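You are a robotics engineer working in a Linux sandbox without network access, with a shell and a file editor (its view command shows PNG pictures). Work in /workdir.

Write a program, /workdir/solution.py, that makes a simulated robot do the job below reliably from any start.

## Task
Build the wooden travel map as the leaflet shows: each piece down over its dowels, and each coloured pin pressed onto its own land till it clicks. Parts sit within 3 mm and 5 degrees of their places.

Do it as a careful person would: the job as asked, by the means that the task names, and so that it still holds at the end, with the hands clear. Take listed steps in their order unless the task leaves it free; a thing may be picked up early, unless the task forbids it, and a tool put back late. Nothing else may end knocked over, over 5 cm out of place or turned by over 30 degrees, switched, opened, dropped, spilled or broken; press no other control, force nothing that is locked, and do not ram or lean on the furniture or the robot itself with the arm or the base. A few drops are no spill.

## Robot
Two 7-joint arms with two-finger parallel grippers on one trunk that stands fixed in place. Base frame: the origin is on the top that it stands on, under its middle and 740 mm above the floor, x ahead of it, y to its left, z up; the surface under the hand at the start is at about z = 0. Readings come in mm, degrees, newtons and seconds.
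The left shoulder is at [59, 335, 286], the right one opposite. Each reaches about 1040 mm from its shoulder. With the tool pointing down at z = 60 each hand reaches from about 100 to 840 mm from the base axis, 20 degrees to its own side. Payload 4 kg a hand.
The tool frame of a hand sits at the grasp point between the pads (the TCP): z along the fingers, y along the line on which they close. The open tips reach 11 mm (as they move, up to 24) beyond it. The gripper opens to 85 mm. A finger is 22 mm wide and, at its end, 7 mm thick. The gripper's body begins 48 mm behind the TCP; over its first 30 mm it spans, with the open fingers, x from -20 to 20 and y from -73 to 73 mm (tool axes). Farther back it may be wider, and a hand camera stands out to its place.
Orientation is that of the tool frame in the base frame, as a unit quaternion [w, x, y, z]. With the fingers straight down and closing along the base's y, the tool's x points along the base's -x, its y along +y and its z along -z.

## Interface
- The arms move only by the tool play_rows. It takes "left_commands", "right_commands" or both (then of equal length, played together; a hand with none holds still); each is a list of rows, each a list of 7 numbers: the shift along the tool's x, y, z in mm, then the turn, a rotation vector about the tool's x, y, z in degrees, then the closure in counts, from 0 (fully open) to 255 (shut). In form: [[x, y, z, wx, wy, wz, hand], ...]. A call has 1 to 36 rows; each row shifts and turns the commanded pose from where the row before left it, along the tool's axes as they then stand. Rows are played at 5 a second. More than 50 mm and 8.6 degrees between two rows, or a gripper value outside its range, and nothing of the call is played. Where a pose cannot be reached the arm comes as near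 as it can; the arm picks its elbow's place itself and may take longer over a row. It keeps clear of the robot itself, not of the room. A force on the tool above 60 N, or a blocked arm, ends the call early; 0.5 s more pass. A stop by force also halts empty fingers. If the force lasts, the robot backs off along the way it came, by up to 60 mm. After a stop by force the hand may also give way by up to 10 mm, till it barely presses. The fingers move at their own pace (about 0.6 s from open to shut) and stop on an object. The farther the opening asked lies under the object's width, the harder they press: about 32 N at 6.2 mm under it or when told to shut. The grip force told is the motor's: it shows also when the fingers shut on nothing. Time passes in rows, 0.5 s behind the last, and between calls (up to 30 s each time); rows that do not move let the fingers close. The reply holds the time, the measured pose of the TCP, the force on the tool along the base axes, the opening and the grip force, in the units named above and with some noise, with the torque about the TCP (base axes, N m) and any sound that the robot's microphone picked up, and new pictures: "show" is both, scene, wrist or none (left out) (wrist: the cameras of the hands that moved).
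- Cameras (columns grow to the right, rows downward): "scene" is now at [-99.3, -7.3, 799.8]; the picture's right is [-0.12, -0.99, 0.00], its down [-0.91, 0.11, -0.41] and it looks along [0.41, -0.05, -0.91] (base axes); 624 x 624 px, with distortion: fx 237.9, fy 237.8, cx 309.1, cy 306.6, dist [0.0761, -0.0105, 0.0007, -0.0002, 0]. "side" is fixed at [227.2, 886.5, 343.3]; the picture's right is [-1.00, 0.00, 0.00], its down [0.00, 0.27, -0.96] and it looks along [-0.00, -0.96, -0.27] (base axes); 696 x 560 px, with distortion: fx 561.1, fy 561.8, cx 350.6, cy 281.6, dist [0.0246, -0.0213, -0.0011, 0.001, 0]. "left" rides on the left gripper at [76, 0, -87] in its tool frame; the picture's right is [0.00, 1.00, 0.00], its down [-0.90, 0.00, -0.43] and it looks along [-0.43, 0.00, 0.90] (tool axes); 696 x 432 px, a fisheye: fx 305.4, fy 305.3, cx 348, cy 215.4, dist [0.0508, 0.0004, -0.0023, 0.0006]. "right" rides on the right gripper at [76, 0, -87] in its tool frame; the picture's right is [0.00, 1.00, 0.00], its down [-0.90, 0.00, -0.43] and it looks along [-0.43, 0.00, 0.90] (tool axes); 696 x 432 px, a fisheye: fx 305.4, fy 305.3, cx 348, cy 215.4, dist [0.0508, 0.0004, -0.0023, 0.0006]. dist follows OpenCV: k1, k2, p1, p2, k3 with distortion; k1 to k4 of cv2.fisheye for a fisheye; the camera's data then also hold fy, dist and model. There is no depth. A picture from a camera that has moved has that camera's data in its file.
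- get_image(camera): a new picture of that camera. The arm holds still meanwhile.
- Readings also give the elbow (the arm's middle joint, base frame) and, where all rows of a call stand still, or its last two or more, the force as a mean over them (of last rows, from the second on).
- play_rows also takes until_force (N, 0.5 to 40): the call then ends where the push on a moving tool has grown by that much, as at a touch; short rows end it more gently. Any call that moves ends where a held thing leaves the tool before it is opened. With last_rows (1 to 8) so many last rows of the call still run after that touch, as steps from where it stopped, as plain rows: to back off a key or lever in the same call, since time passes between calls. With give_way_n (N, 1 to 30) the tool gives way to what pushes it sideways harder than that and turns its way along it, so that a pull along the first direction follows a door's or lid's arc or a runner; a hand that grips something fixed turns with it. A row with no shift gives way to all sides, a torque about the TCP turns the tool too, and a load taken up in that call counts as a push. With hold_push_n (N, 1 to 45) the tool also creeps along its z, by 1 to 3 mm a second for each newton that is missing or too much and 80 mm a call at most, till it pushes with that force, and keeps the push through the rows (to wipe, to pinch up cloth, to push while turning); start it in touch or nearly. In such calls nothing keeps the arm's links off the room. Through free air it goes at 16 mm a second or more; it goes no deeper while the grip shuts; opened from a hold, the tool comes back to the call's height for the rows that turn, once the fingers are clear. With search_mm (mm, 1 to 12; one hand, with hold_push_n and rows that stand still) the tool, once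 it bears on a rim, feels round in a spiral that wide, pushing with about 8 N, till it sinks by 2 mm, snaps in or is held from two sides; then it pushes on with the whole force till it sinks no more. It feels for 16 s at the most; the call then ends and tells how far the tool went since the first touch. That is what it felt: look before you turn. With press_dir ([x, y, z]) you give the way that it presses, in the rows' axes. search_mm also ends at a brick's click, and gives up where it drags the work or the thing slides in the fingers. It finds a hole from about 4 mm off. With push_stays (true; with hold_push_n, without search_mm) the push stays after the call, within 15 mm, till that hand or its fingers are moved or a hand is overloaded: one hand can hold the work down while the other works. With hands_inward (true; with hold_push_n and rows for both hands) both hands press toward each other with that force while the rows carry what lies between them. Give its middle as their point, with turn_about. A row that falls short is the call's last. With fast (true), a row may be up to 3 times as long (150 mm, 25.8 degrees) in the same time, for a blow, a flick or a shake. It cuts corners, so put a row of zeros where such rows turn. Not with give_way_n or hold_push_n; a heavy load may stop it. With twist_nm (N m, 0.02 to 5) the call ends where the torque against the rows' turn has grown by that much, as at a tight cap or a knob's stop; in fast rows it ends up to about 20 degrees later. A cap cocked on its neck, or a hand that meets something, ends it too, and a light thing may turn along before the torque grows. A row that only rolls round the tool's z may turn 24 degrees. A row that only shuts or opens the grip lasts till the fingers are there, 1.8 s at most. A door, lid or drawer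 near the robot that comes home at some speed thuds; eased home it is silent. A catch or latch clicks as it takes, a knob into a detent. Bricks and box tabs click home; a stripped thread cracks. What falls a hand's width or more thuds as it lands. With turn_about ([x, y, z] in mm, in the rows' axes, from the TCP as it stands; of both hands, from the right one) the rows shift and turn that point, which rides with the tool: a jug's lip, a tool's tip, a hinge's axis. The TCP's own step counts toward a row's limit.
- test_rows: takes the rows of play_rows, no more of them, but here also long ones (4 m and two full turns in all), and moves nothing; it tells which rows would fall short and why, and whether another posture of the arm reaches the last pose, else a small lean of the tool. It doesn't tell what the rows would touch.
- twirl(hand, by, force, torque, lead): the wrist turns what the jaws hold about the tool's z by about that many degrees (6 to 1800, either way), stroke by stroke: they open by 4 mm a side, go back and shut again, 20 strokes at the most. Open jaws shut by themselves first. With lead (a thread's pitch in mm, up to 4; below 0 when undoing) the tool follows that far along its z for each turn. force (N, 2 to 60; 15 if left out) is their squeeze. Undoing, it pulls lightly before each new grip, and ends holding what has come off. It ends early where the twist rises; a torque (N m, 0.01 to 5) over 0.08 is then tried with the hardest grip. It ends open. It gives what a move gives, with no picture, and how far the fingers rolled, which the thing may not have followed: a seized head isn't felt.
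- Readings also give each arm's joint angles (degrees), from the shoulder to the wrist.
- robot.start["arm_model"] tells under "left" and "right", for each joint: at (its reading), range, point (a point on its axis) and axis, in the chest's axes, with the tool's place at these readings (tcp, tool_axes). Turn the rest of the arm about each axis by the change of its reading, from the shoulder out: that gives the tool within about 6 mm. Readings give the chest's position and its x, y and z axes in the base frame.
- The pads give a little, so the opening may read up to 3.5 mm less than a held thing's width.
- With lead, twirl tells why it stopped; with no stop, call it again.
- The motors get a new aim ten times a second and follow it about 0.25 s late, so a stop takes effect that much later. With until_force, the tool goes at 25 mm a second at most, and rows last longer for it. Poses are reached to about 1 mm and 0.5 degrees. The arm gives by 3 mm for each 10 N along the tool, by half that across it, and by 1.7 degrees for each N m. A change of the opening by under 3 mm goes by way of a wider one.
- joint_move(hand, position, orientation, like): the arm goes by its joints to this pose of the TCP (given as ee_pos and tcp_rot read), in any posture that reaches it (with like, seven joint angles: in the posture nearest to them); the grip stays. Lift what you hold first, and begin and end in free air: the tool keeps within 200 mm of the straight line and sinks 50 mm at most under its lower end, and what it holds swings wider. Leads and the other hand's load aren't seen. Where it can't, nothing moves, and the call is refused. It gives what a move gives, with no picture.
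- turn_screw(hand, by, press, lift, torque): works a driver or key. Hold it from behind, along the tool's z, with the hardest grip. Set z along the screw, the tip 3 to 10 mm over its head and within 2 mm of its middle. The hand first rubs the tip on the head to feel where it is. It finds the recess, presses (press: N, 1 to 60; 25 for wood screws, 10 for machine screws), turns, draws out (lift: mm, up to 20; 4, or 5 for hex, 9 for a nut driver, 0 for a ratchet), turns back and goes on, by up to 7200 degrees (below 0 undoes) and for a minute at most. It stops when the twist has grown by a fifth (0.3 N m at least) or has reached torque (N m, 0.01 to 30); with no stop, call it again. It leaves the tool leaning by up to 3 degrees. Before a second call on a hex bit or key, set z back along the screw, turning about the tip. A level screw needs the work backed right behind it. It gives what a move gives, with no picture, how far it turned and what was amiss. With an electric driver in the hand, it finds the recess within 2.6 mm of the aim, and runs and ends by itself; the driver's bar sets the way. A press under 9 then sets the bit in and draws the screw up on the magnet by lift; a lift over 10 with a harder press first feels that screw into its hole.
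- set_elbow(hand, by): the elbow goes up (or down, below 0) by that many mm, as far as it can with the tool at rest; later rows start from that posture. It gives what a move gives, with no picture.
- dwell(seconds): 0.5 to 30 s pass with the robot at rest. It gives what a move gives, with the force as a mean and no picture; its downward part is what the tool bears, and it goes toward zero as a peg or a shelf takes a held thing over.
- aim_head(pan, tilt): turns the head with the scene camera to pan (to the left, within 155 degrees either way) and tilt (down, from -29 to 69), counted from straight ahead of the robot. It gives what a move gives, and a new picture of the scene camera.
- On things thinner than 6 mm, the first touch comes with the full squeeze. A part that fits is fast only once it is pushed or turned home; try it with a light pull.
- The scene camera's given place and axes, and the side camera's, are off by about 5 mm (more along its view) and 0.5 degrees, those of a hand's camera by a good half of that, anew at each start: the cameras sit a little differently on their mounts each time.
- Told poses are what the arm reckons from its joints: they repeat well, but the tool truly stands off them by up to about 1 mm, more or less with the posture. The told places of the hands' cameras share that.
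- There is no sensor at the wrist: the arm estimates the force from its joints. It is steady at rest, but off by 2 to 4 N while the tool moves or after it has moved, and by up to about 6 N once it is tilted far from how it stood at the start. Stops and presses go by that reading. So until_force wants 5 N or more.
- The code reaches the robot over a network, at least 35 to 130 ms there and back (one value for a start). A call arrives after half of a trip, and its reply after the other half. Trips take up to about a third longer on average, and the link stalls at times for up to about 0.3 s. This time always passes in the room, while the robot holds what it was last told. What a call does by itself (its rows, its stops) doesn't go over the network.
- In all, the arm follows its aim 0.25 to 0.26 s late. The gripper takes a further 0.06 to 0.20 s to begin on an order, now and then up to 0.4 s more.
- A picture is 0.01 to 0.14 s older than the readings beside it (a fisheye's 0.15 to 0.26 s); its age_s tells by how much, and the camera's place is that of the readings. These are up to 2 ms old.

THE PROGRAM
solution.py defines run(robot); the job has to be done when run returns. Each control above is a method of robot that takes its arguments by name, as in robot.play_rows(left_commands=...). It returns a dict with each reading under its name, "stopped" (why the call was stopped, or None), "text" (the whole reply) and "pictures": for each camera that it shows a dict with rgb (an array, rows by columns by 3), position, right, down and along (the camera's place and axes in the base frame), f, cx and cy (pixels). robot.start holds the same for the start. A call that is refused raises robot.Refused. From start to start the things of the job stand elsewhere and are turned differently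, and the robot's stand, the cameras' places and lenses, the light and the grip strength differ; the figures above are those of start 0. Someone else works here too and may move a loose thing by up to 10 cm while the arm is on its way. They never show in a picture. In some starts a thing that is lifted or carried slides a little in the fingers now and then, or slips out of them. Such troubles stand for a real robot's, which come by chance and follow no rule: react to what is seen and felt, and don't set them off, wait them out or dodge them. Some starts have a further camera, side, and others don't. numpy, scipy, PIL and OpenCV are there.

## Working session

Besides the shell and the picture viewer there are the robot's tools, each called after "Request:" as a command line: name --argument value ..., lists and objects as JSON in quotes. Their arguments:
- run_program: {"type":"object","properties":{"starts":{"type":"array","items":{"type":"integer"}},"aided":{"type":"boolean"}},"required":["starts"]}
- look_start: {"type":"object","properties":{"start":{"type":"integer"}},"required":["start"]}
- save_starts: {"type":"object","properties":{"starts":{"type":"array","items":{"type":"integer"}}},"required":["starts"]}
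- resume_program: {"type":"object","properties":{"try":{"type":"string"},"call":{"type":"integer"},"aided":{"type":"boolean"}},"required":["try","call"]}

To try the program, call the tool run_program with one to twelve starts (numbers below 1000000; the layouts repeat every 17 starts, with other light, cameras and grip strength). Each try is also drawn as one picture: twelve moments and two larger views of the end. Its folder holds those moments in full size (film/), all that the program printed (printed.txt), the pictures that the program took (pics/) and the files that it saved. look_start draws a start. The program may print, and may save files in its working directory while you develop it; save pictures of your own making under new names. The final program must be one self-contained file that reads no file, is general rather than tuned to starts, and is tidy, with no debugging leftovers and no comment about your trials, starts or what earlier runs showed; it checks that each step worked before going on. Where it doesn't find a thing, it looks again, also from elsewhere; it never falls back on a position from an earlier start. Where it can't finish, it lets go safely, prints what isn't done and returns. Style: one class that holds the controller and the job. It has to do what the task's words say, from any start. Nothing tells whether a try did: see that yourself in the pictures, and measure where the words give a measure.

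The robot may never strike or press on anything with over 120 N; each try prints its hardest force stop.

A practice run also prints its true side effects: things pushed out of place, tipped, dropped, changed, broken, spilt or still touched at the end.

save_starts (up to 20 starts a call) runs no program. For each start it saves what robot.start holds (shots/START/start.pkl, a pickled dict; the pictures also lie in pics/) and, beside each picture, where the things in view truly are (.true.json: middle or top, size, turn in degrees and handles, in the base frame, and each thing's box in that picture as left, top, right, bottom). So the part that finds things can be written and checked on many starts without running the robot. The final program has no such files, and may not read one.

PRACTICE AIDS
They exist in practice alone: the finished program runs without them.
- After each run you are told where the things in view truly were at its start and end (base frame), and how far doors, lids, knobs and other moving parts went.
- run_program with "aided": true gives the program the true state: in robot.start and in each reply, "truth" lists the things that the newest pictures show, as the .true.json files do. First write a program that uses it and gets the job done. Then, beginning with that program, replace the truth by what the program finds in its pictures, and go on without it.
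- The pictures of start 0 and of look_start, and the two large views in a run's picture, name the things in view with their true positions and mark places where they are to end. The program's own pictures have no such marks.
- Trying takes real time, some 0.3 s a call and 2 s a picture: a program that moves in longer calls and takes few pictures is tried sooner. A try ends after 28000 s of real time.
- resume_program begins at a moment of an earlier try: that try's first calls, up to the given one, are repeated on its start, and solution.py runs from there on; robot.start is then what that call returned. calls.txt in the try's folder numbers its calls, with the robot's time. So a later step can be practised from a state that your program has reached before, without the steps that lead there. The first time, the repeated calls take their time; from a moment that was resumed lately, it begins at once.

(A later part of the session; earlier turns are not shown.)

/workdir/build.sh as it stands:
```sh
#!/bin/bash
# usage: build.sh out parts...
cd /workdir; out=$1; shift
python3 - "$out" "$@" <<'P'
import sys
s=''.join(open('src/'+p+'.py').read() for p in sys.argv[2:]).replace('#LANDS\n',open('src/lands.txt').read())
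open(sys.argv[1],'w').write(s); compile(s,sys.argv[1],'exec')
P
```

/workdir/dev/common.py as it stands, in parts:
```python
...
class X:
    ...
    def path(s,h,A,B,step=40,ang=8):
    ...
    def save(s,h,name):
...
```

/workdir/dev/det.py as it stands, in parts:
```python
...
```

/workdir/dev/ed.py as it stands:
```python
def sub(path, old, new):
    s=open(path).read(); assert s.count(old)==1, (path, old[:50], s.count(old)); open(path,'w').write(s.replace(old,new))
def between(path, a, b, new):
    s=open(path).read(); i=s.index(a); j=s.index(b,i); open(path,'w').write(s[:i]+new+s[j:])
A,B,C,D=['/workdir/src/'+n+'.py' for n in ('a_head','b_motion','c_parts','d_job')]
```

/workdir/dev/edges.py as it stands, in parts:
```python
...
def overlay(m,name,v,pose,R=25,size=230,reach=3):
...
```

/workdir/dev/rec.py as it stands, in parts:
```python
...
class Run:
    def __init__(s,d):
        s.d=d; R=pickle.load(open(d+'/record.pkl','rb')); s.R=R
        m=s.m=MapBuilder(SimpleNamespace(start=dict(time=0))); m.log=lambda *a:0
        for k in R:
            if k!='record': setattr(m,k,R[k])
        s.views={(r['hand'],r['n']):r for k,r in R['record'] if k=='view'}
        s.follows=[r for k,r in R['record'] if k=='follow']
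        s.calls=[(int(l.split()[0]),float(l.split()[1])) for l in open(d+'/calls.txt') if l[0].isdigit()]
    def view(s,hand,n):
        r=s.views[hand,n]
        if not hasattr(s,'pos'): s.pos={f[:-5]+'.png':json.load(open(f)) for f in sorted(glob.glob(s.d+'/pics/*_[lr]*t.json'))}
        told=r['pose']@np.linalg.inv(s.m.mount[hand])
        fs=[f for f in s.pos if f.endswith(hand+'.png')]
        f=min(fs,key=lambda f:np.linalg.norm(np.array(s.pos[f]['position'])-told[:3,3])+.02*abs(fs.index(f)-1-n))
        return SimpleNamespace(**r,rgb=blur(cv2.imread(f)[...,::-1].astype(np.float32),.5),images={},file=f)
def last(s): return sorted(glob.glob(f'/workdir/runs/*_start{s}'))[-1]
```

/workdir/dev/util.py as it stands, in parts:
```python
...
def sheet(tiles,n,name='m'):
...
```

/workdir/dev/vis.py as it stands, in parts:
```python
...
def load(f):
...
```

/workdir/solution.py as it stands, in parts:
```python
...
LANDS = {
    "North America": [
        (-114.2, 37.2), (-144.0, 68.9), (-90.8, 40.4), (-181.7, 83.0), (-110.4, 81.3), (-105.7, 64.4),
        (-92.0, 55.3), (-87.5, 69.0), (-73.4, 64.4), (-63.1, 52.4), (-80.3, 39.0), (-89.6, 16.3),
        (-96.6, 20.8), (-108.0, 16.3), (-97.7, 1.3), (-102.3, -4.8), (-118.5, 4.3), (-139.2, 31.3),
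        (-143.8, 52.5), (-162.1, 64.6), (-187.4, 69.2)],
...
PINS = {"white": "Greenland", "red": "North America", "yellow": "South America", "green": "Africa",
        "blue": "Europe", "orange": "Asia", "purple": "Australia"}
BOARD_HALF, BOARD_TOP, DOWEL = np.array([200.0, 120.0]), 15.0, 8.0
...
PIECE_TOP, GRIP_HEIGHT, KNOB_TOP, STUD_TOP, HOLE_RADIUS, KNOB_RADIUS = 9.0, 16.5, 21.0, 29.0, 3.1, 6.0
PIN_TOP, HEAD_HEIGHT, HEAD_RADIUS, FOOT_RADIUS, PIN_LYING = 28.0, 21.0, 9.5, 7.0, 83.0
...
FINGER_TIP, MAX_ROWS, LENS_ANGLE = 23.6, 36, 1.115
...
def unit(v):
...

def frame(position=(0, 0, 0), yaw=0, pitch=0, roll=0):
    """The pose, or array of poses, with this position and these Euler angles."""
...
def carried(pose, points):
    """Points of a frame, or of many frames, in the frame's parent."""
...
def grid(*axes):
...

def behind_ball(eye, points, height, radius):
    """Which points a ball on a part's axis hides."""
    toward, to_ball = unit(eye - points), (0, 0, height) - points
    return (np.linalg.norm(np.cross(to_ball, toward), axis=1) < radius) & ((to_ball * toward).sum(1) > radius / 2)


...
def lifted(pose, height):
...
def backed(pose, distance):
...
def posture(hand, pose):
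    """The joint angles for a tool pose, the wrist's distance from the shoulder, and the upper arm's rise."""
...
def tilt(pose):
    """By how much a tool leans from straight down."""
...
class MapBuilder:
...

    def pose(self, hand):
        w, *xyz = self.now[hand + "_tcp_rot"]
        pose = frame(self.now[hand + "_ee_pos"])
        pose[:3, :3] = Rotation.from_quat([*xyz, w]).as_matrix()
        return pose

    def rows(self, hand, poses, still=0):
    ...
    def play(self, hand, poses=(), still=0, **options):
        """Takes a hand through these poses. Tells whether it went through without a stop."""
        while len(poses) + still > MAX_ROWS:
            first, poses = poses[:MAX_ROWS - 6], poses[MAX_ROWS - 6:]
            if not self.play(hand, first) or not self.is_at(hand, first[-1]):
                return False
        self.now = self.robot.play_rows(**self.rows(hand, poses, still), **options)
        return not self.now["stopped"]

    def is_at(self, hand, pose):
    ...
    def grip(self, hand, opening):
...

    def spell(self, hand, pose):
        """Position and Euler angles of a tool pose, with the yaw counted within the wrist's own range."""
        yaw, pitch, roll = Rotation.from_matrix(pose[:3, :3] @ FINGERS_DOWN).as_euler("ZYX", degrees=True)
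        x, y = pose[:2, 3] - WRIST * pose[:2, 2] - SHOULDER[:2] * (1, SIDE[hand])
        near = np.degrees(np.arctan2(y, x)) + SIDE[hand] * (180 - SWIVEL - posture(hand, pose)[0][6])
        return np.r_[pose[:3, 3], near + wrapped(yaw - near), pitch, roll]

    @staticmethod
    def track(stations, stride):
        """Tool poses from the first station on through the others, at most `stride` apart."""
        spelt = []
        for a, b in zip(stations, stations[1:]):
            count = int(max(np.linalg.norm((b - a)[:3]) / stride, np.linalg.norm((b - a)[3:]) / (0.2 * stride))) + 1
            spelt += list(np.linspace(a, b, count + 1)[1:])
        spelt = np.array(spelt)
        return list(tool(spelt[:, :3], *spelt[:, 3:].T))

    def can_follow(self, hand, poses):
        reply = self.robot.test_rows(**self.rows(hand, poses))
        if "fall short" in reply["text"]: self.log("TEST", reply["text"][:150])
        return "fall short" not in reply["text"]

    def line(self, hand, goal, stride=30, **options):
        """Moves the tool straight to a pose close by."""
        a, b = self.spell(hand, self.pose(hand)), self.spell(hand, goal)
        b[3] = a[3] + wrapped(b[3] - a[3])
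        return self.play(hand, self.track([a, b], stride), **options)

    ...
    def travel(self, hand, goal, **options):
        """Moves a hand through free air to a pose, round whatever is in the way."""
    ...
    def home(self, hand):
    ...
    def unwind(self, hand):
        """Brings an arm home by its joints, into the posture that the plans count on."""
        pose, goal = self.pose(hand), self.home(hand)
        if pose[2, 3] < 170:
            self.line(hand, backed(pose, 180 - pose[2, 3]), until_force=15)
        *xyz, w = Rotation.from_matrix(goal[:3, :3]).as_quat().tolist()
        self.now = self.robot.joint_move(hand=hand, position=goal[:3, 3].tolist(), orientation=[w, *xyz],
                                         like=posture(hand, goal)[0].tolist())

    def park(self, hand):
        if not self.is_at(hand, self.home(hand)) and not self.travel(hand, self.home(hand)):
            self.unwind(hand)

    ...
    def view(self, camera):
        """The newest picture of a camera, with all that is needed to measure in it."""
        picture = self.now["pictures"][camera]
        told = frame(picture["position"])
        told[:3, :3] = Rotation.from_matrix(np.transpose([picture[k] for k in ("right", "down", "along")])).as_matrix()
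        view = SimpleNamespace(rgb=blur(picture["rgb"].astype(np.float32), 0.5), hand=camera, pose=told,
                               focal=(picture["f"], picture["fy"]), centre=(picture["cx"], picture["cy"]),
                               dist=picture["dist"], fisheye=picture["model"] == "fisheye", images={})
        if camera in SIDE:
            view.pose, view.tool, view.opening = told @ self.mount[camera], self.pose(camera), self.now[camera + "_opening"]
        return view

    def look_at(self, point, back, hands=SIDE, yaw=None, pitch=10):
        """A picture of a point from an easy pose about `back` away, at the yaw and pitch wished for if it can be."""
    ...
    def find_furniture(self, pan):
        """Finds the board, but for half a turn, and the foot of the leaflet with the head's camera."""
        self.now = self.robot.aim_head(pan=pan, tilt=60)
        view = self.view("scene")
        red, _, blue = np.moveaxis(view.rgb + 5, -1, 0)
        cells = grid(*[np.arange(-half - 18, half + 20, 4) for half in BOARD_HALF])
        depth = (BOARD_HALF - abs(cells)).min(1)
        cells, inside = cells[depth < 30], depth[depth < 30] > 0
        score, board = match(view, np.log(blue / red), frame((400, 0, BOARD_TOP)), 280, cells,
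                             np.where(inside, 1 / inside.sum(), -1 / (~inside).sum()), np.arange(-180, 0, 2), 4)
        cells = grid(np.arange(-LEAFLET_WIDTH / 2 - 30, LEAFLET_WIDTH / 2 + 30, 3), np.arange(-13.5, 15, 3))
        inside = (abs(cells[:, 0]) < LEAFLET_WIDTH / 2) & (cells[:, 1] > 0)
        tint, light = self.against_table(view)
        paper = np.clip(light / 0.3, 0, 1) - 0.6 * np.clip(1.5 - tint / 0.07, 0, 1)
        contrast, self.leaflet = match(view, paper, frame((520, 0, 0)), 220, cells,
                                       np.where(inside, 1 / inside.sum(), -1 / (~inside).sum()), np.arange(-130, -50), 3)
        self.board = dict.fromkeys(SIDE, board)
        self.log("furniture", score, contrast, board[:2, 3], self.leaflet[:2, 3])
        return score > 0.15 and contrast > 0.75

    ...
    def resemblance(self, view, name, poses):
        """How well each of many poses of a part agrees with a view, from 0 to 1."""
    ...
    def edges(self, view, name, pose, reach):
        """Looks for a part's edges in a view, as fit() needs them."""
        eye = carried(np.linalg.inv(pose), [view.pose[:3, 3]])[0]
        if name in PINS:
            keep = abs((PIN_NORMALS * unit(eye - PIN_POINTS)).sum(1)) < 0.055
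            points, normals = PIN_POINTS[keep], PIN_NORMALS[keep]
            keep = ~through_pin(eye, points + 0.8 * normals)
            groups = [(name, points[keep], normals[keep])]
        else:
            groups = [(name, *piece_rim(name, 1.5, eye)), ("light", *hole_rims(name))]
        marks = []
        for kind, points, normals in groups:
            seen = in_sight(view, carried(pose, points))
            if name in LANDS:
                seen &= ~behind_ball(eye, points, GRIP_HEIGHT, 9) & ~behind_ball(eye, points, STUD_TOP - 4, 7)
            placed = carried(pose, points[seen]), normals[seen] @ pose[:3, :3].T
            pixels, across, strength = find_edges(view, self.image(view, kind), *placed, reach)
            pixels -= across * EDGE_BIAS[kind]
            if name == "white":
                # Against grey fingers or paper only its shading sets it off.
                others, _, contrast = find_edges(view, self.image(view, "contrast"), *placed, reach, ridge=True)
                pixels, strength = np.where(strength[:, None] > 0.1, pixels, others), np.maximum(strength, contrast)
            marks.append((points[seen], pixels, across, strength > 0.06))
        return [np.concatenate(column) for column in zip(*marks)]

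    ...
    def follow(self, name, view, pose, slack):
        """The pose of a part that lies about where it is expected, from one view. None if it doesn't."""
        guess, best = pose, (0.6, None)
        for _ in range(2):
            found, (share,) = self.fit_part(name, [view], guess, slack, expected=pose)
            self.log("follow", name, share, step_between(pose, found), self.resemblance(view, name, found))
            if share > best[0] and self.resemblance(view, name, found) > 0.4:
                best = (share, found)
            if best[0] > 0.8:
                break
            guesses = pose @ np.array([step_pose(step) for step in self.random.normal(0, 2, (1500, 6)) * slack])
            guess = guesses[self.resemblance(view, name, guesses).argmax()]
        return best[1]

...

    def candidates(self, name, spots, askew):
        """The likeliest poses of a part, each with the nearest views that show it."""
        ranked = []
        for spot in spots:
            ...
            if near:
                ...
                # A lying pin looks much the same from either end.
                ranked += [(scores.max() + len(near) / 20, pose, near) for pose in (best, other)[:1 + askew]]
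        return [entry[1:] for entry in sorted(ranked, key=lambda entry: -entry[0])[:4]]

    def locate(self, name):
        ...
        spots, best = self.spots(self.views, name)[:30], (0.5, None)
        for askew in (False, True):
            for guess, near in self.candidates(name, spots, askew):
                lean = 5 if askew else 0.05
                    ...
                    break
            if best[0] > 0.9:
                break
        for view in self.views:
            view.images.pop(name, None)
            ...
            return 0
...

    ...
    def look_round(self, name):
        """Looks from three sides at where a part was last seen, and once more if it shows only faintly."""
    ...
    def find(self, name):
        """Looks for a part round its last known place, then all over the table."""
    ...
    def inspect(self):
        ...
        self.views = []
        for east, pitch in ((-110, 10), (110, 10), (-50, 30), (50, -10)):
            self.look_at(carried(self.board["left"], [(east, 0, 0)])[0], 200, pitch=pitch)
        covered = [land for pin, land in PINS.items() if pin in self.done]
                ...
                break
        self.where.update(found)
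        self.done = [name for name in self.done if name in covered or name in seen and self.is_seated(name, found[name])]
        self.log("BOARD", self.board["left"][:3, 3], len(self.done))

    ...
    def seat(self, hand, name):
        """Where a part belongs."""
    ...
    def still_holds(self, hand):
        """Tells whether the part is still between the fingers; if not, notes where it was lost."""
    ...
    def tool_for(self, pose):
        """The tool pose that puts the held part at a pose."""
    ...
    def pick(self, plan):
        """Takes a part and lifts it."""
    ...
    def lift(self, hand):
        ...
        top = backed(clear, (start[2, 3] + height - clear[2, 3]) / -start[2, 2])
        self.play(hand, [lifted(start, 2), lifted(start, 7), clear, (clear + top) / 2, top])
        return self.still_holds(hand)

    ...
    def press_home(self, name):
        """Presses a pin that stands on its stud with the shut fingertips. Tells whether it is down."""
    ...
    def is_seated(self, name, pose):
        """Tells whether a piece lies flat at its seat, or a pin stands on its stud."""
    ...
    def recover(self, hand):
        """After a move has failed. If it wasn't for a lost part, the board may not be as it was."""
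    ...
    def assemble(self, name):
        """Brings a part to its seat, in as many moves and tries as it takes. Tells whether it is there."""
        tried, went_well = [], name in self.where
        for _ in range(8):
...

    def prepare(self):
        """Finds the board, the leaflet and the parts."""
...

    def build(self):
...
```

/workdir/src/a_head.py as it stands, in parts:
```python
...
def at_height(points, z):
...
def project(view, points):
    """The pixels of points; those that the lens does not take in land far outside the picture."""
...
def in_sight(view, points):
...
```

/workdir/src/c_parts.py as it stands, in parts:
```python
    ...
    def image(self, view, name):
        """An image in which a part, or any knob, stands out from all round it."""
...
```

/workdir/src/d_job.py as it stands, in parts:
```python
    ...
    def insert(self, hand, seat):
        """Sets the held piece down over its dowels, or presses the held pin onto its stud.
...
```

```bash
cd /workdir && grep -E "Australia" runs/011_start21/log.txt | awk '$1>100 && $1<640' | cut -c1-140; awk '$1>440 && $1<500' runs/011_start21/log.txt | grep -E "lower|SEARCH" | cut -c1-120; cat dev/edges.py | head -40; cat > tmp/f.py <<'E'
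import sys; sys.path.insert(0,'/workdir/dev')
from rec import *
R=Run(last(21)); m=R.m
print([(k,round(r['time'])) for k,r in R.views.items() if 600<r['time']<640])
E
python3 tmp/f.py
```

```text
  103   try Australia False [0.99 0.92 0.88 0.84] [ 546.69 -338.95    1.32] 1.0
  103 locate Australia 0.93 [ 546.69 -338.95    1.32]
  410 plan Australia right 0.0 True [ 546.69 -338.95   36.22 -232.08    0.      0.  ] [338.37 -52.88  50.98 -92.35  -0.03   0.01]
  418 follow Australia 0.96 [-0.08 -0.29 -0.41  0.    0.   -0.67] 0.9
  423 grip Australia 12.8 [-0.03  0.27  0.39 -0.31 -0.1   0.03]
  433 follow Australia 1.0 [-0.87 -0.17 -0.08 -0.3   0.32  0.14] 0.59
  433 seat Australia [ 0.   -0.   -0.02] [  1.38   1.6  -41.94   0.42  -0.49  -0.01]
  440 follow Australia 0.96 [ 0.   -0.24  0.08  0.15  0.09  0.36] 0.93
  440 RESULT Australia True 440.3
  636   try Australia False [0.98 0.99] [339.88 -52.84  18.81] 1.0
  636   try Australia False [0.11 0.14 0.13 0.06] [394.66  66.95  15.39] 1.0
  636   try Australia False [0.22 0.11 0.16] [446.99 220.06  -0.02] 1.0
  636   try Australia False [0.25 0.19 0.12 0.14] [  65.9  -120.16    1.26] 1.0
  636   try Australia True [0.99 0.99] [339.44 -52.5   18.59] 0.99
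  636   try Australia True [0.33 0.35] [332.34 -55.66  20.42] 0.91
  636   try Australia True [0.12 0.27 0.2  0.01] [396.    65.03  10.25] 0.97
  636   try Australia True [0.1  0.1  0.14 0.03] [388.31  69.78   9.94] 0.87
  636 locate Australia 0.8 [339.88 -52.84  18.81]
  471 lower 0.62 False False [ 0.2 -1.6  5.8] [0.2 0.1]
import sys; sys.path.insert(0,'/workdir/dev')
from det import *
import solution
def overlay(m,name,v,pose,R=25,size=230,reach=3):
    got=[]; f0=solution.find_edges
    def fe(view,image,points,normals,reach,ridge=False):
        out=f0(view,image,points,normals,reach,ridge); got.append((project(view,points),*out)); return out
    solution.find_edges=fe; m.fit_part(name,[v],pose,(1e-3,)*6,(reach,)); solution.find_edges=f0
    px,found,across,st=[np.concatenate(c) for c in zip(*got)]; c=project(v,middle(pose)[None])[0]; k=size/(2*R)
    M=np.array([[k,0,size/2-k*c[0]],[0,k,size/2-k*c[1]]]); out=[]
    for im in (v.rgb,np.dstack([m.image(v,name)*150+50]*3)):
        t=np.ascontiguousarray(cv2.warpAffine(im.astype(np.float32),M,(size,size),flags=cv2.INTER_CUBIC).clip(0,255).astype(np.uint8))
        for p,q,s in zip(px,found,st):
            cv2.circle(t,tuple(np.rint((p-c)*k+size/2).astype(int).tolist()),1,(0,255,255),-1)
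            if s>.05 and im is not v.rgb: cv2.circle(t,tuple(np.rint((q-c)*k+size/2).astype(int).tolist()),1,(255,0,0),-1)
        out.append(t)
    return out,((found-px)*across).sum(1)[st>.05]
if __name__=='__main__':
  tiles=[]
  for d in sorted(glob.glob('/workdir/runs/00[67]_*')):
    s=int(d.split('start')[1]); m,S=setup(d); T=truth_poses(s); m.log=lambda *a:0; line=[]
    for name in [*PINS,'Asia','Europe','compass rose']:
        if T[name][2,2]<.5: continue
        spot=middle(T[name]); near=sorted([v for v in S['views'] if in_sight(v,spot[None])[0]],key=lambda v:np.linalg.norm(v.pose[:3,3]-spot))[:4]
        pose,_=m.fit_part(name,near,T[name],(1,1,.3,.01,.01,1))
        res=[overlay(m,name,v,pose,R=18,size=200) for v in near]
        line.append('%s %.2f'%(name,np.median(np.concatenate([r[1] for r in res]))))
        if name=='white': tiles+=[t for r in res[:3] for t in r[0]]
    print(s,*line)
  sheet(tiles,6)
[(('left', 47), 601), (('left', 48), 612), (('left', 49), 625), (('left', 50), 628), (('left', 51), 631), (('left', 52), 634), (('left', 53), 636)]
```

```bash
cd /workdir && ./build.sh solution.py a_head b_motion c_parts d_job t_dev; cat > tmp/f.py <<'E'
import sys; sys.path.insert(0,'/workdir/dev')
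from rec import *
tiles=[]
R=Run(last(21)); m=R.m
for f in R.follows:
    if f['name']=='Europe' and 600<f['time']<680:
        v=R.view(f['hand'],f['n']); tiles+=overlay(m,'Europe',v,f['pose'],R=110,size=330)[0]
R=Run(last(27)); m=R.m
for f in R.follows:
    if f['name'] in('white','purple') and f['pose'][2,3]>30 and not f['held']:
        v=R.view(f['hand'],f['n']); tiles+=overlay(m,f['name'],v,f['pose'],R=60,size=330)[0]; print(f['name'],f['time'],f['out'] is not None)
sheet(tiles,4)
E
python3 tmp/f.py; grep -E "white|purple" runs/011_start27/log.txt | awk '$1>400' | cut -c1-130 | head -40
```

```text
white 397.9 False
purple 605.0 True
  416   try white False [1.   0.89 0.82] [509.65  46.39  36.77] 1.0
  416 locate white 0.9 [509.65  46.39  36.77]
  430 PRESS white False 0.74
  432 RESULT white True 431.7
  582 plan purple left 0.02 True [ 242.44 -193.45   33.03  123.61    0.      0.  ] [ 365.62 -154.8    69.43  120.03    0.     -0.0
  584 follow purple 0.92 [-0.02  0.19 -0.41 -0.   -0.   -0.  ] 0.85
  589 grip purple 18.8 [-0.03 -0.39 -0.22  0.21  0.15 -0.07]
  594 follow purple 0.92 [-0.43  0.36 -0.49  0.14 -0.61  0.  ] 0.86
  594 seat purple [-0.    0.    0.27] [ -0.9   -1.5  -34.91   0.05   0.6   -0.  ]
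  605 follow purple 0.9 [ 0.08  0.19 -0.32  0.56 -0.03  0.  ] 0.9
  605 RESULT purple True 605.0
  616   try white False [0.89 0.96 0.65 0.68] [509.35  45.87  36.23] 1.0
  616   try white False [0.21 0.18] [  79.96 -292.96    0.94] 1.0
  616   try white False [0.28 0.23 0.28] [-60.34 -28.91   1.99] 1.0
  616   try white False [0.62 0.3 ] [-91.1    9.32   3.78] 1.0
  616   try white True [0.41 0.55 0.53 0.55] [515.24  60.84  40.5 ] 0.58
  616   try white True [0.84 0.7  0.68 0.58] [502.97  28.93  57.4 ] -0.18
  616   try white True [0.46 0.37] [  60.92 -289.48    3.97] 0.16
  616   try white True [0.26 0.28] [  92.35 -303.01    5.88] 0.15
  616 locate white 0.85 [509.35  45.87  36.23]
  616 locate purple 0.5 False
  627 PRESS purple False 0.57
  628 RESULT purple True 628.4
  639   try white False [0.93 0.98 0.67 0.7 ] [509.01  45.56  36.75] 1.0
  639   try white False [0.29 0.18 0.33] [744.1  -72.87  -2.36] 1.0
  639   try white False [0.2  0.31 0.35 0.37] [ 89.66 354.31  -5.86] 1.0
  639   try white False [0. 0. 0.] [ 75.41 346.    -0.5 ] 1.0
  639   try white True [0.55 0.57 0.53 0.9 ] [519.13  59.98  43.74] 0.49
  639   try white True [0.46 0.66 0.57 0.83] [495.93  31.47  59.24] -0.24
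  639   try white True [0.66 0.15 0.16] [746.43 -93.94  -0.39] 0.15
  639   try white True [0.58 0.02 0.13] [755.97 -72.47  11.98] 0.41
  639 locate white 0.87 [509.01  45.56  36.75]
  639   try purple False [1. 1.] [ 365.5  -154.7    33.93] 1.0
  639   try purple True [0.51 0.48] [ 382.08 -145.84   52.61] 0.15
  639   try purple True [0.48 0.61] [ 375.22 -170.51   51.16] 0.2
  639 locate purple 0.82 [ 365.5  -154.7    33.93]
```

View /workdir/tmp/m.png

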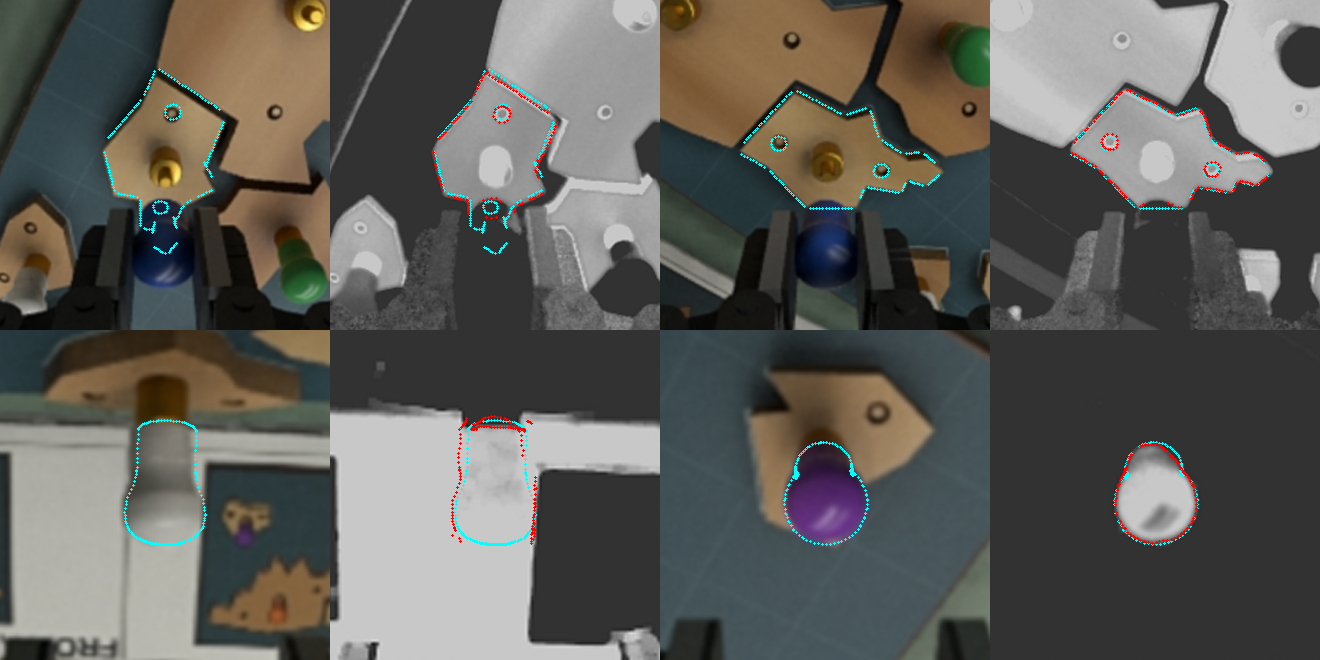

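```bash
cd /workdir && awk '$1>372 && $1<400' runs/011_start27/log.txt | grep -v "  try" | cut -c1-150; grep -h "lower" runs/011_start*/log.txt runs/010*/log.txt | awk '$5=="True" || $1>380' | cut -c1-70 | awk '{printf "%s %s %s | ", $3,$4,$5}'; echo; grep -n -i "snap\|click" runs/011_start27/calls.txt | head; sed -n 100,104p runs/011_start27/calls.txt | cut -c1-200
```

```text
  373 follow compass rose 0.96 [-0.8   1.13 -0.11  0.02 -0.24 -0.06] 0.92
  373 RESULT compass rose True 373.0
  373 plan white right 5.72 True [293.08 149.87  30.03  -3.89  23.28   0.  ] [493.35  45.39  67.2   -0.01 -50.04   0.02]
  377 follow white 0.89 [ 0.98  0.34  0.35 -1.58  0.6  -0.  ] 1.0
  380 align [-0.22 -0.09  0.19  0.05 -0.23  0.02]
  382 grip white 18.8 [-0.17 -0.09  0.32  0.05 -0.23  0.02]
  389 follow white 0.64 [-0.78  0.34 -0.06  0.98  6.12  0.01] 0.91
  389 follow white 0.68 [-0.22  0.4   0.06  2.29  4.52  0.01] 0.92
  389 follow Greenland 0.95 [-0.95  1.14 -0.7  -0.11  0.03 -0.14] 0.91
  389 seat white [ 0.   0.  -0.7] [  3.77  -0.86 -35.99  -1.95  -4.43  -0.08]
  390 align [ 0.42 -0.26  0.17  0.26 -0.33 -0.45]
  394 lower 0.73 False True [-1.6  0.1 11.7] [ 0.  -0.3]
  398 follow white 0.41 [ 0.43 -0.96  1.2  -0.34  0.08 -0.  ] 1.0
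  398 follow white 0.4 [ 0.43 -0.98  1.2  -0.34  0.08 -0.  ] 1.0
  398 RESULT white False 397.9
1.76 True False | -0.45 True False | 0.62 False False | -0.79 False True | -1.59 False True | 0.73 True True | -1.82 False True | -0.49 False False | -1.27 False True | -0.29 True True | 0.72 True False | -0.61 False True | -1.24 True True | 0.07 False True | 0.19 False True | 0.73 False True | 0.04 False False | -0.8 True True | -1.23 False True | -0.69 False True | -2.24 False True | -1.49 False True | -1.67 False True | 0.17 False False | 
100 182.6 s play_rows
101 184.2 s play_rows
102 184.3 s test_rows
103 191.3 s play_rows
104 192.8 s play_rowsgrep: runs/010*/log.txt: No such file or directory
```

```bash
cd /workdir/dev && python3 - <<'E'
from ed import *
# refused calls
sub(B,'''        self.now = self.robot.play_rows(**self.rows(hand, poses, still), **options)
        return not self.now["stopped"]
''','''        return self.call(self.robot.play_rows, **self.rows(hand, poses, still), **options)
''')
sub(B,'''    def pose(self, hand):''','''    def call(self, control, **arguments):
        """Works a control and keeps its reply. Tells whether it was neither refused nor stopped."""
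        try:
            self.now = control(**arguments)
        except self.robot.Refused as refusal:
            self.log("REFUSED", str(refusal)[:200])
            return False
        return not self.now["stopped"]

    def pose(self, hand):''')
between(B,"    def can_follow(","    def line(",'''    def can_follow(self, hand, poses):
        return len(poses) <= MAX_ROWS and "fall short" not in self.robot.test_rows(**self.rows(hand, poses))["text"]

''')
between(B,"        pose, goal = self.pose(hand), self.home(hand)\n        if pose[2, 3] < 170","    def park(",'''        pose = self.pose(hand)
        if pose[2, 3] < 170:
            self.line(hand, backed(pose, 180 - pose[2, 3]), until_force=15)
        for goal in (lifted(self.home(hand), height) for height in (0, 80, 160)):
            *xyz, w = Rotation.from_matrix(goal[:3, :3]).as_quat().tolist()
            if self.call(self.robot.joint_move, hand=hand, position=goal[:3, 3].tolist(), orientation=[w, *xyz],
                         like=posture(hand, goal)[0].tolist()):
                break

''')
sub(B,'''        picture = self.now["pictures"][camera]
''','''        if camera not in self.now["pictures"]:
            self.call(self.robot.get_image, camera=camera)
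        picture = self.now["pictures"][camera]
''')
sub(B,"self.now = self.robot.aim_head(pan=pan, tilt=60)","self.call(self.robot.aim_head, pan=pan, tilt=60)")
sub(D,"self.play(hand, [lifted(start, 2), lifted(start, 7), clear, (clear + top) / 2, top])","self.play(hand, [lifted(start, 2), lifted(start, 7), *np.linspace(clear, top, 3 + int(tilt(start) > 40))])")
# what a held pin hides
sub(C,'''                seen &= ~behind_ball(eye, points, GRIP_HEIGHT, 9) & ~behind_ball(eye, points, STUD_TOP - 4, 7)
''','''                balls = [(0, 0, GRIP_HEIGHT, 9), (0, 0, STUD_TOP - 4, 7)]
                if self.held and self.held.name in PINS:
                    balls += list(np.c_[carried(np.linalg.inv(pose) @ view.tool, self.held.balls[:, :3]), (9, 11)])
                for *centre, radius in balls:
                    seen &= ~behind_ball(eye, points, centre, radius)
''')
between(A,"def behind_ball(","    return (np.linalg.norm(np.cross(to_ball",'''def behind_ball(eye, points, centre, radius):
    """Which points a ball hides."""
    toward, to_ball = unit(eye - points), centre - points
''')
sub(C,"self.resemblance(view, name, found) > 0.4:","self.resemblance(view, name, found) > 0.33:")
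# more attitudes
between(C,"    @staticmethod\n    def guesses(","    def candidates(",'''    @staticmethod
    def guesses(name, spot, askew):
        """Poses that would put a pin's middle, or a piece's knob, at a spot: level, askew or far askew."""
        if not askew:
            return backed(frame(spot, [0] if name in PINS else np.arange(0, 360, 4)), GRIP_HEIGHT)
        if name in PINS:
            turns = grid(np.arange(0, 360, 15), (PIN_LYING,) if askew == 1 else (30, 60, 105, 180))
            return backed(frame(spot, *turns.T), GRIP_HEIGHT)
        leans = grid(np.arange(0, 360, 45), (10, 22)) if askew == 1 else grid(np.arange(0, 360, 20), (36,))
        leans = frame(spot, *leans.T) @ frame(yaw=-leans[:, 0])
        return (leans[:, None] @ frame((0, 0, -GRIP_HEIGHT), np.arange(0, 360, 4))).reshape(-1, 4, 4)

''')
sub(C,"for pose in (best, other)[:1 + askew]]","for pose in (best, other)[:2 if askew else 1]]")
sub(C,"        for askew in (False, True):\n","        for askew, enough in enumerate((0.9, 0.78, 0)):\n")
sub(C,"            if best[0] > 0.9:\n                break\n        for view","            if best[0] > enough:\n                break\n        for view")
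sub(D,'''        self.where.update(found)
        self.done = [name for name in self.done if name in covered or name in seen and self.is_seated(name, found[name])]
''','''        for name in list(self.done):
            self.where[name] = self.seat("left", name)
            if name in covered or name in seen and self.is_seated(name, found[name]):
                continue
            self.log("DOUBT", name)
            if self.look_round(name) and self.is_seated(name, self.where[name]):
                self.where[name] = self.seat("left", name)
            else:
                self.done.remove(name)
''')
sub(D,"        for east, pitch in ((-110, 10), (110, 10), (-50, 30), (50, -10)):\n            self.look_at(carried(self.board[\"left\"], [(east, 0, 0)])[0], 200, pitch=pitch)",
"        for east, north, pitch in ((-100, 30, 10), (110, -30, 30), (-60, -30, 30), (70, 30, 0)):\n            self.look_at(carried(self.board[\"left\"], [(east, north, 0)])[0], 210, pitch=pitch)")
between(D,"        tried, went_well = [], name in self.where","    def prepare(",'''        tried, went_well, stuck = [], name in self.where, 0
        for _ in range(10):
            if stuck > 1 or name in PINS and PINS[name] not in self.done or not went_well and not self.find(name):
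                return False
            if self.is_seated(name, self.where[name]):
                went_well = finished = name in LANDS or self.press_home(name)
            else:
                plan = self.plan(name, tried)
                went_well = plan is not None and self.pick(plan) and self.put(plan)
                finished = went_well and plan.final
                if plan is None:
                    stuck += 1
                elif not went_well:
                    tried.append(plan)
                    self.recover(plan)
            self.log("RESULT", name, went_well, self.now["time"])
            if finished:
                self.where[name] = self.seat("left", name)
                self.done.append(name)
                return True
        return False

''')
E
cd ..; cat > src/t_drop.py <<'E'

    def log(self, *a):
        print('%5.0f' % self.now['time'], file=open('log.txt', 'a'), *[np.round(np.float64(x), 2) if isinstance(x, (float, np.ndarray, np.floating)) else x for x in a])


def run(robot):
    """Development only: goes on from a run whose pieces are seated, and lets each pin fall once or twice."""
    import pickle, json
    np.set_printoptions(precision=2, suppress=True, linewidth=200)
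    cfg = json.load(open('/workdir/tmp/drop.json'))
    m = MapBuilder(robot)
    R = pickle.load(open('/workdir/runs/%s/record.pkl' % cfg['run'], 'rb'))
    for k in R:
        if k != 'record': setattr(m, k, R[k])
    for kind, r in reversed(R['record']):
        if kind == 'follow' and r['name'] in PINS: m.where[r['name']] = r['pose']
    m.done = list(LANDS)
    record, view0, follow0, put0 = [], m.view, m.follow, m.put
    def view(camera):
        v = view0(camera); v.n = len([r for r in record if r[0] == 'view' and r[1]['hand'] == camera]); v.time = m.now['time']
        record.append(('view', {k: x for k, x in vars(v).items() if k not in ('rgb', 'images')}))
        return v
    def follow(name, v, pose, slack):
        out = follow0(name, v, pose, slack)
        record.append(('follow', dict(name=name, hand=v.hand, n=v.n, pose=pose, slack=slack, out=out, held=m.held and m.held.name, done=list(m.done), time=m.now['time'])))
        return out
    rng, left = np.random.default_rng(cfg['seed']), dict.fromkeys(PINS, cfg['times'])
    def put(plan):
        if not plan.final or not left[plan.name]: return put0(plan)
        left[plan.name] -= 1
        p = carried(m.board['left'], [(*(rng.uniform(-1, 1, 2) * (BOARD_HALF + cfg['margin'])), 0)])[0]
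        p[0] = min(p[0], m.board['left'][0, 3] + 90); p[2] = 75
        goal = m.tool_for(frame(p) @ frame(-plan.goal[:3, 3]) @ plan.goal)
        m.travel(plan.hand, goal @ frame(pitch=rng.uniform(-7, 7)))
        m.log('DROP', plan.name, p)
        m.grip(plan.hand, 40); m.grip(plan.hand, 0); m.still_holds(plan.hand)
        return False
    m.view, m.follow, m.put, m.prepare = view, follow, put, lambda: True
    try:
        m.build()
    finally:
        pickle.dump(dict(record=record, **{k: getattr(m, k) for k in ('board', 'leaflet', 'mount', 'cast', 'table_hue', 'where', 'bare')}), open('record.pkl', 'wb'))
E
./build.sh solution.py a_head b_motion c_parts d_job t_drop
echo '{"run":"011_start23","seed":1,"times":1,"margin":15}' > tmp/drop.json
grep "RESULT compass" runs/011_start2*/log.txt; t=$(grep "RESULT compass" runs/011_start23/log.txt | awk '{print $NF}'); grep " $t s" runs/011_start23/calls.txt
```

```text
runs/011_start21/log.txt:  475 RESULT compass rose True 475.3
runs/011_start23/log.txt:  372 RESULT compass rose True 372.0
runs/011_start27/log.txt:  373 RESULT compass rose True 373.0
207 372.0 s play_rows
```

Request:
resume_program --try "011_start23" --call 207

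```text
start 23: the program ran to its end; ended at 794 s after 256 calls; force stops 0; side effects: none; picture: runs/012_start23/film.png
truly, at the start (base frame, mm): map board middle [390.0, 60.0, 12.0], turned -82.0 degrees; north america piece middle [32.0, -148.0, 15.0], turned -32.0 degrees; south america piece middle [244.0, -243.0, 15.0], turned -143.0 degrees; greenland piece middle [479.0, -388.0, 15.0], turned -152.0 degrees; europe piece middle [117.0, 235.0, 15.0], turned -80.0 degrees; africa piece middle [221.0, 456.0, 15.0], turned -1.0 degrees; asia piece middle [453.0, 363.0, 15.0], turned -19.0 degrees; australia piece middle [237.0, -373.0, 15.0], turned -95.0 degrees; compass rose middle [612.0, -204.0, 11.0], turned -77.0 degrees; red map pin middle [14.0, 239.0, 14.0], turned 28.0 degrees; yellow map pin middle [144.0, 64.0, 14.0], turned 74.0 degrees; white map pin middle [145.0, -32.0, 14.0], turned 115.0 degrees; blue map pin middle [192.0, 294.0, 14.0], turned -8.0 degrees; green map pin middle [78.0, 101.0, 14.0], turned 136.0 degrees; orange map pin middle [302.0, 322.0, 14.0], turned -154.0 degrees; purple map pin middle [144.0, 9.0, 14.0], turned 111.0 degrees
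truly, at the end (base frame, mm): map board middle [390.0, 60.0, 12.0], turned -82.0 degrees; north america piece middle [411.0, 189.0, 30.0], turned -82.0 degrees; south america piece middle [325.0, 116.0, 30.0], turned -83.0 degrees; greenland piece middle [466.0, 117.0, 30.0], turned -83.0 degrees; europe piece middle [450.0, 41.0, 30.0], turned -83.0 degrees; africa piece middle [369.0, 35.0, 30.0], turned -83.0 degrees; asia piece middle [444.0, -48.0, 30.0], turned -82.0 degrees; australia piece middle [351.0, -102.0, 30.0], turned -82.0 degrees; compass rose middle [318.0, 196.0, 26.0], turned -83.0 degrees; red map pin middle [14.0, 239.0, 14.0], turned 28.0 degrees; yellow map pin middle [144.0, 64.0, 14.0], turned 74.0 degrees; white map pin middle [560.0, 55.0, 9.0], turned 176.0 degrees; blue map pin middle [192.0, 294.0, 14.0], turned -8.0 degrees; green map pin middle [78.0, 101.0, 14.0], turned 136.0 degrees; orange map pin middle [302.0, 322.0, 14.0], turned -154.0 degrees; purple map pin middle [144.0, 9.0, 14.0], turned 111.0 degrees
Not done: white, red, yellow, green, blue, orange, purple
```

```bash
cd /workdir && grep -v "  try" runs/012_start23/log.txt | cut -c1-150 | head -24; grep "  try white" runs/012_start23/log.txt | head -12 | cut -c1-120; python3 -c "
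from PIL import Image
import glob
f=sorted(glob.glob('runs/012_start23/film/*')); print(f[-4:])
a=Image.open('runs/012_start23/film.png'); print(a.size); a.crop((0,a.size[1]//2,a.size[0],a.size[1])).save('tmp/m.png')"
```

```text
  372 plan white left 0.06 True 33.98 [145.72 -32.07  33.27 107.24   0.     0.  ] [467.38 114.44  69.57 107.56   0.11  -0.01]
  388 follow white 0.91 [ 0.02 -0.57  0.29 -0.    0.   -0.  ] 0.95
  391 align [-0.21  0.44  0.04  0.2   0.28 -0.15]
  393 grip white 18.3 [-0.21  0.44  0.04  0.2   0.28 -0.15]
  398 DROP white [480.48  69.59  75.  ]
  401 LOST white None [480.4  71.  108.6]
  401 RESULT white False 401.0
  414 locate white 0.5 False
  456 locate white 0.5 False
  456 locate red 1.0 [ 13.87 239.    -0.48]
  456 locate yellow 0.96 [144.31  63.35  -0.8 ]
  456 locate green 1.0 [ 79.18 100.61  -0.93]
  456 locate blue 1.0 [192.42 293.75  -0.16]
  456 locate orange 1.0 [302.43 321.43  -0.33]
  456 locate purple 1.0 [143.82   8.41  -1.07]
  503 locate white 0.5 False
  503 locate red 1.0 [ 13.58 238.94  -1.03]
  503 locate yellow 1.0 [144.66  63.02  -0.2 ]
  503 locate green 1.0 [ 78.93 100.46  -0.85]
  503 locate blue 1.0 [192.74 293.79  -0.1 ]
  503 locate orange 1.0 [302.53 321.39  -0.28]
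  503 locate purple 0.98 [144.12   8.14  -0.36]
  519 locate North America 0.76 [411.67 177.4   16.67]
  519 locate Greenland 0.99 [466.69 115.19  16.12]
  414   try white 0 [0.29 0.15 0.21] [718.74 111.27  -6.09] 1.0
  414   try white 0 [0.4  0.   0.41] [687.64  72.33   0.56] 1.0
  414   try white 0 [0.07 0.37 0.42] [711.01  91.69 -20.98] 1.0
  414   try white 0 [0.44 0.36 0.25] [708.27 151.34   2.52] 1.0
  414   try white 1 [0.32 0.48] [722.29 330.36  18.02] -0.02
  414   try white 1 [0.53 0.54] [744.32 311.3   15.15] 0.24
  414   try white 1 [0.4  0.14 0.6 ] [678.11  87.08  12.81] 0.22
  414   try white 1 [0.62 0.   0.43] [724.34  66.27  -7.67] -0.02
  414   try white 2 [0.25 0.15 0.26] [709.8  112.1   -2.34] 0.82
  414   try white 2 [0.26 0.16 0.31] [724.34 110.19  -8.71] 0.96
  414   try white 2 [0.32 0.   0.44] [689.87  83.45   0.1 ] 0.86
  414   try white 2 [0.36 0.11 0.54] [666.12  82.83  24.71] -0.07
['runs/012_start23/film/08_461s.png', 'runs/012_start23/film/09_637s.png', 'runs/012_start23/film/10_710s.png', 'runs/012_start23/film/11_794s.png']
(1280, 1000)
```

View /workdir/tmp/m.png

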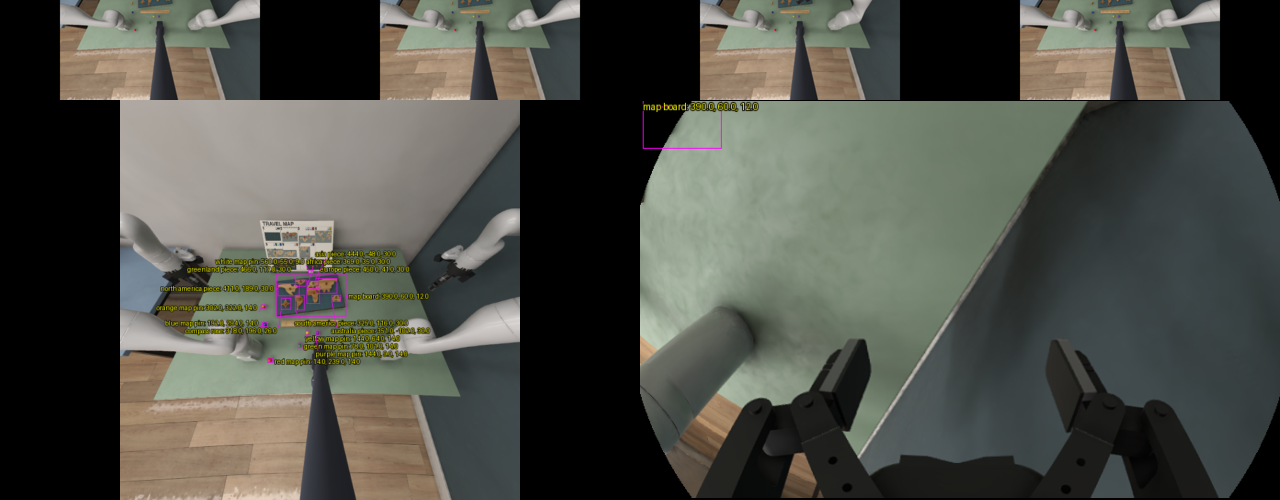

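```bash
cd /workdir && cat > tmp/f.py <<'E'
import sys; sys.path.insert(0,'/workdir/dev')
from rec import *
tiles=[]
R=Run(last(23)); m=R.m; print(m.leaflet[:2,3], np.degrees(np.arctan2(m.leaflet[1,0],m.leaflet[0,0])))
p=np.array([560,55,9.])
for k,r in R.views.items():
    if 402<r['time']<460:
        v=R.view(*k)
        if not in_sight(v,p[None])[0]: continue
        c=project(v,p[None])[0]; Rr=60; size=260; kk=size/(2*Rr)
        M=np.array([[kk,0,size/2-kk*c[0]],[0,kk,size/2-kk*c[1]]])
        for im in (v.rgb,np.dstack([m.image(v,'white')*200+20]*3)):
            tiles.append(cv2.warpAffine(im.astype(np.float32),M,(size,size),flags=cv2.INTER_CUBIC).clip(0,255).astype(np.uint8))
        print(k,r['time'],v.pose[:3,3])
sheet(tiles[:12],4)
E
python3 tmp/f.py
```

```text
[569.17 123.4 ] -89.99999999999999
('left', 1) 405.0 [407.26  50.59 276.93]
('left', 2) 409.5 [499.62  55.7  286.03]
('left', 3) 413.9 [498.29 146.95 276.84]
('left', 7) 426.2 [422.49  55.46 287.03]
```

View /workdir/tmp/m.png

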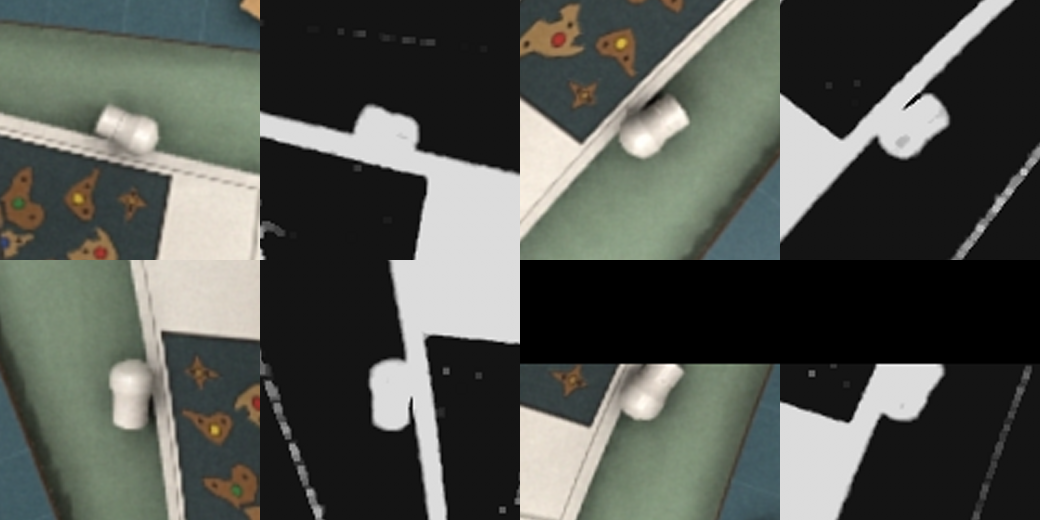

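```bash
cd /workdir && cat dev/det.py; ls -d runs/00[67]_* | tr '\n' ' '; cat > tmp/f.py <<'E'
import sys; sys.path.insert(0,'/workdir/dev')
from rec import *
R=Run(last(21)); m=R.m
V=[R.view(*k) for k,r in R.views.items() if r['time']<105]
def rect(v,c,Rr,z=0,size=400):
    t=np.linspace(Rr,-Rr,size); P=at_height(grid(t+c[0],t+c[1]),z)
    px=project(v,P).reshape(size,size,2).astype(np.float32)
    return cv2.remap(v.rgb,px[...,0],px[...,1],cv2.INTER_LINEAR).clip(0,255).astype(np.uint8)
tiles=[]
for c in ((0,0),(60,330),(60,-330)):
    q=np.array([[c[0]+50,c[1],0.]])
    vs=sorted([v for v in V if in_sight(v,q)[0]],key=lambda v:np.linalg.norm(v.pose[:3,3]-q))[:2]
    for v in vs:
        t=np.ascontiguousarray(rect(v,c,100))
        for r in (46,58): cv2.circle(t,(200,200),2*r,(255,0,0),1)
        tiles.append(t)
sheet(tiles,3)
E
python3 tmp/f.py
```

```text
import sys; sys.path.insert(0,'/workdir/dev')
from util import *
from solution import *
def setup(d):
    S=survey(d); m=MapBuilder(SimpleNamespace(start=None)); m.board=S['board']; m.leaflet=S['leaflet']
    for h in SIDE: m.balance(h,[v for v in S['views'] if v.hand==h][:6])
    return m,S
if __name__=='__main__':
  for d in sorted(glob.glob('/workdir/runs/00[67]_*'+(sys.argv[1] if len(sys.argv)>1 else ''))):
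    s=int(d.split('start')[1]); m,S=setup(d); T=truth_poses(s); L=[]; m.log=lambda *a:L.append(a); t=time.time()
    m.views=S['views']; print(d)
    for n in [*LANDS,*PINS]:
        L.clear(); ok=m.locate(n)
        if ok:
            e=step_between(T[n],m.where[n]); 
            if T[n][2,2]<.5: e=np.r_[carried(m.where[n],[(0,0,14)])[0]-carried(T[n],[(0,0,14)])[0],m.where[n][:3,2]]
            if L[-1][2]<.85 or abs(e[:3]).max()>2.2: print('%-14s'%n,round(L[-1][2],2),e.round(1),[(int(a[2]),round(np.sort(a[3])[-3:].mean(),2).item()) for a in L[:-1]])
        else: print(n,'MISSING',T[n][:3,3].round(),)
    print(time.time()-t)
runs/006_start12 runs/007_start23 runs/007_start26 runs/007_start27 runs/007_start28 Traceback (most recent call last):
  File "/workdir/tmp/f.py", line 4, in <module>
    V=[R.view(*k) for k,r in R.views.items() if r['time']<105]
       ~~~~~~^^^^
  File "/workdir/dev/rec.py", line 15, in view
    told=r['pose']@np.linalg.inv(s.m.mount[hand])
                                 ~~~~~~~~~^^^^^^
KeyError: 'scene'
```

View /workdir/tmp/m.png

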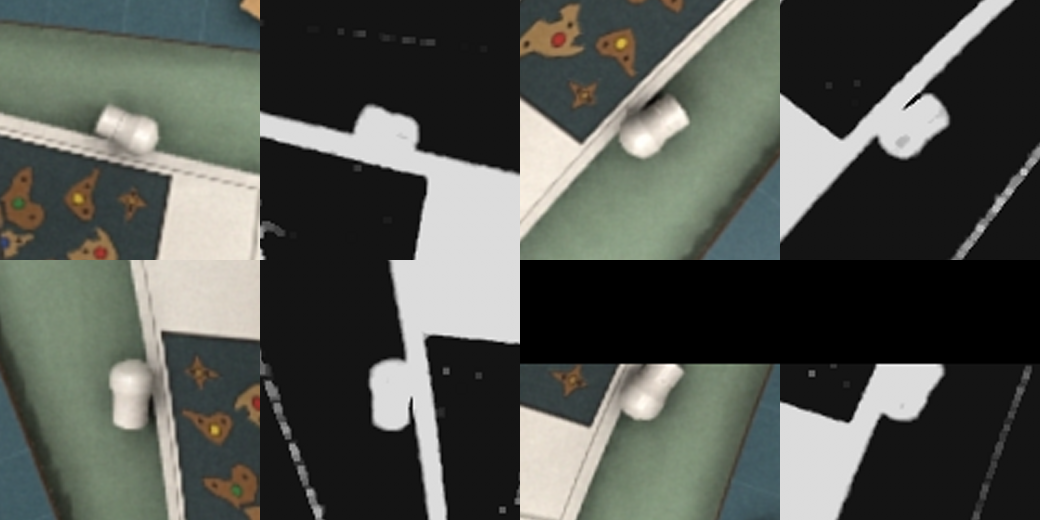

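```bash
cd /workdir && python3 - <<'E'
s=open('dev/rec.py').read()
s=s.replace("for k,r in R['record'] if k=='view'}","for k,r in R['record'] if k=='view' and r['hand']!='scene'}")
s=s.replace("        return SimpleNamespace(**r,","""        if np.linalg.norm(np.array(s.pos[f]['position'])-r['pose'][:3,3])<.2: r=dict(r,pose=r['pose']@s.m.mount[hand])
        return SimpleNamespace(**r,""")
open('dev/rec.py','w').write(s)
E
sed -i "s/R=Run(last(21))/R=Run('\/workdir\/runs\/011_start21')/" tmp/f.py; python3 tmp/f.py
```

```text
(no output)
```

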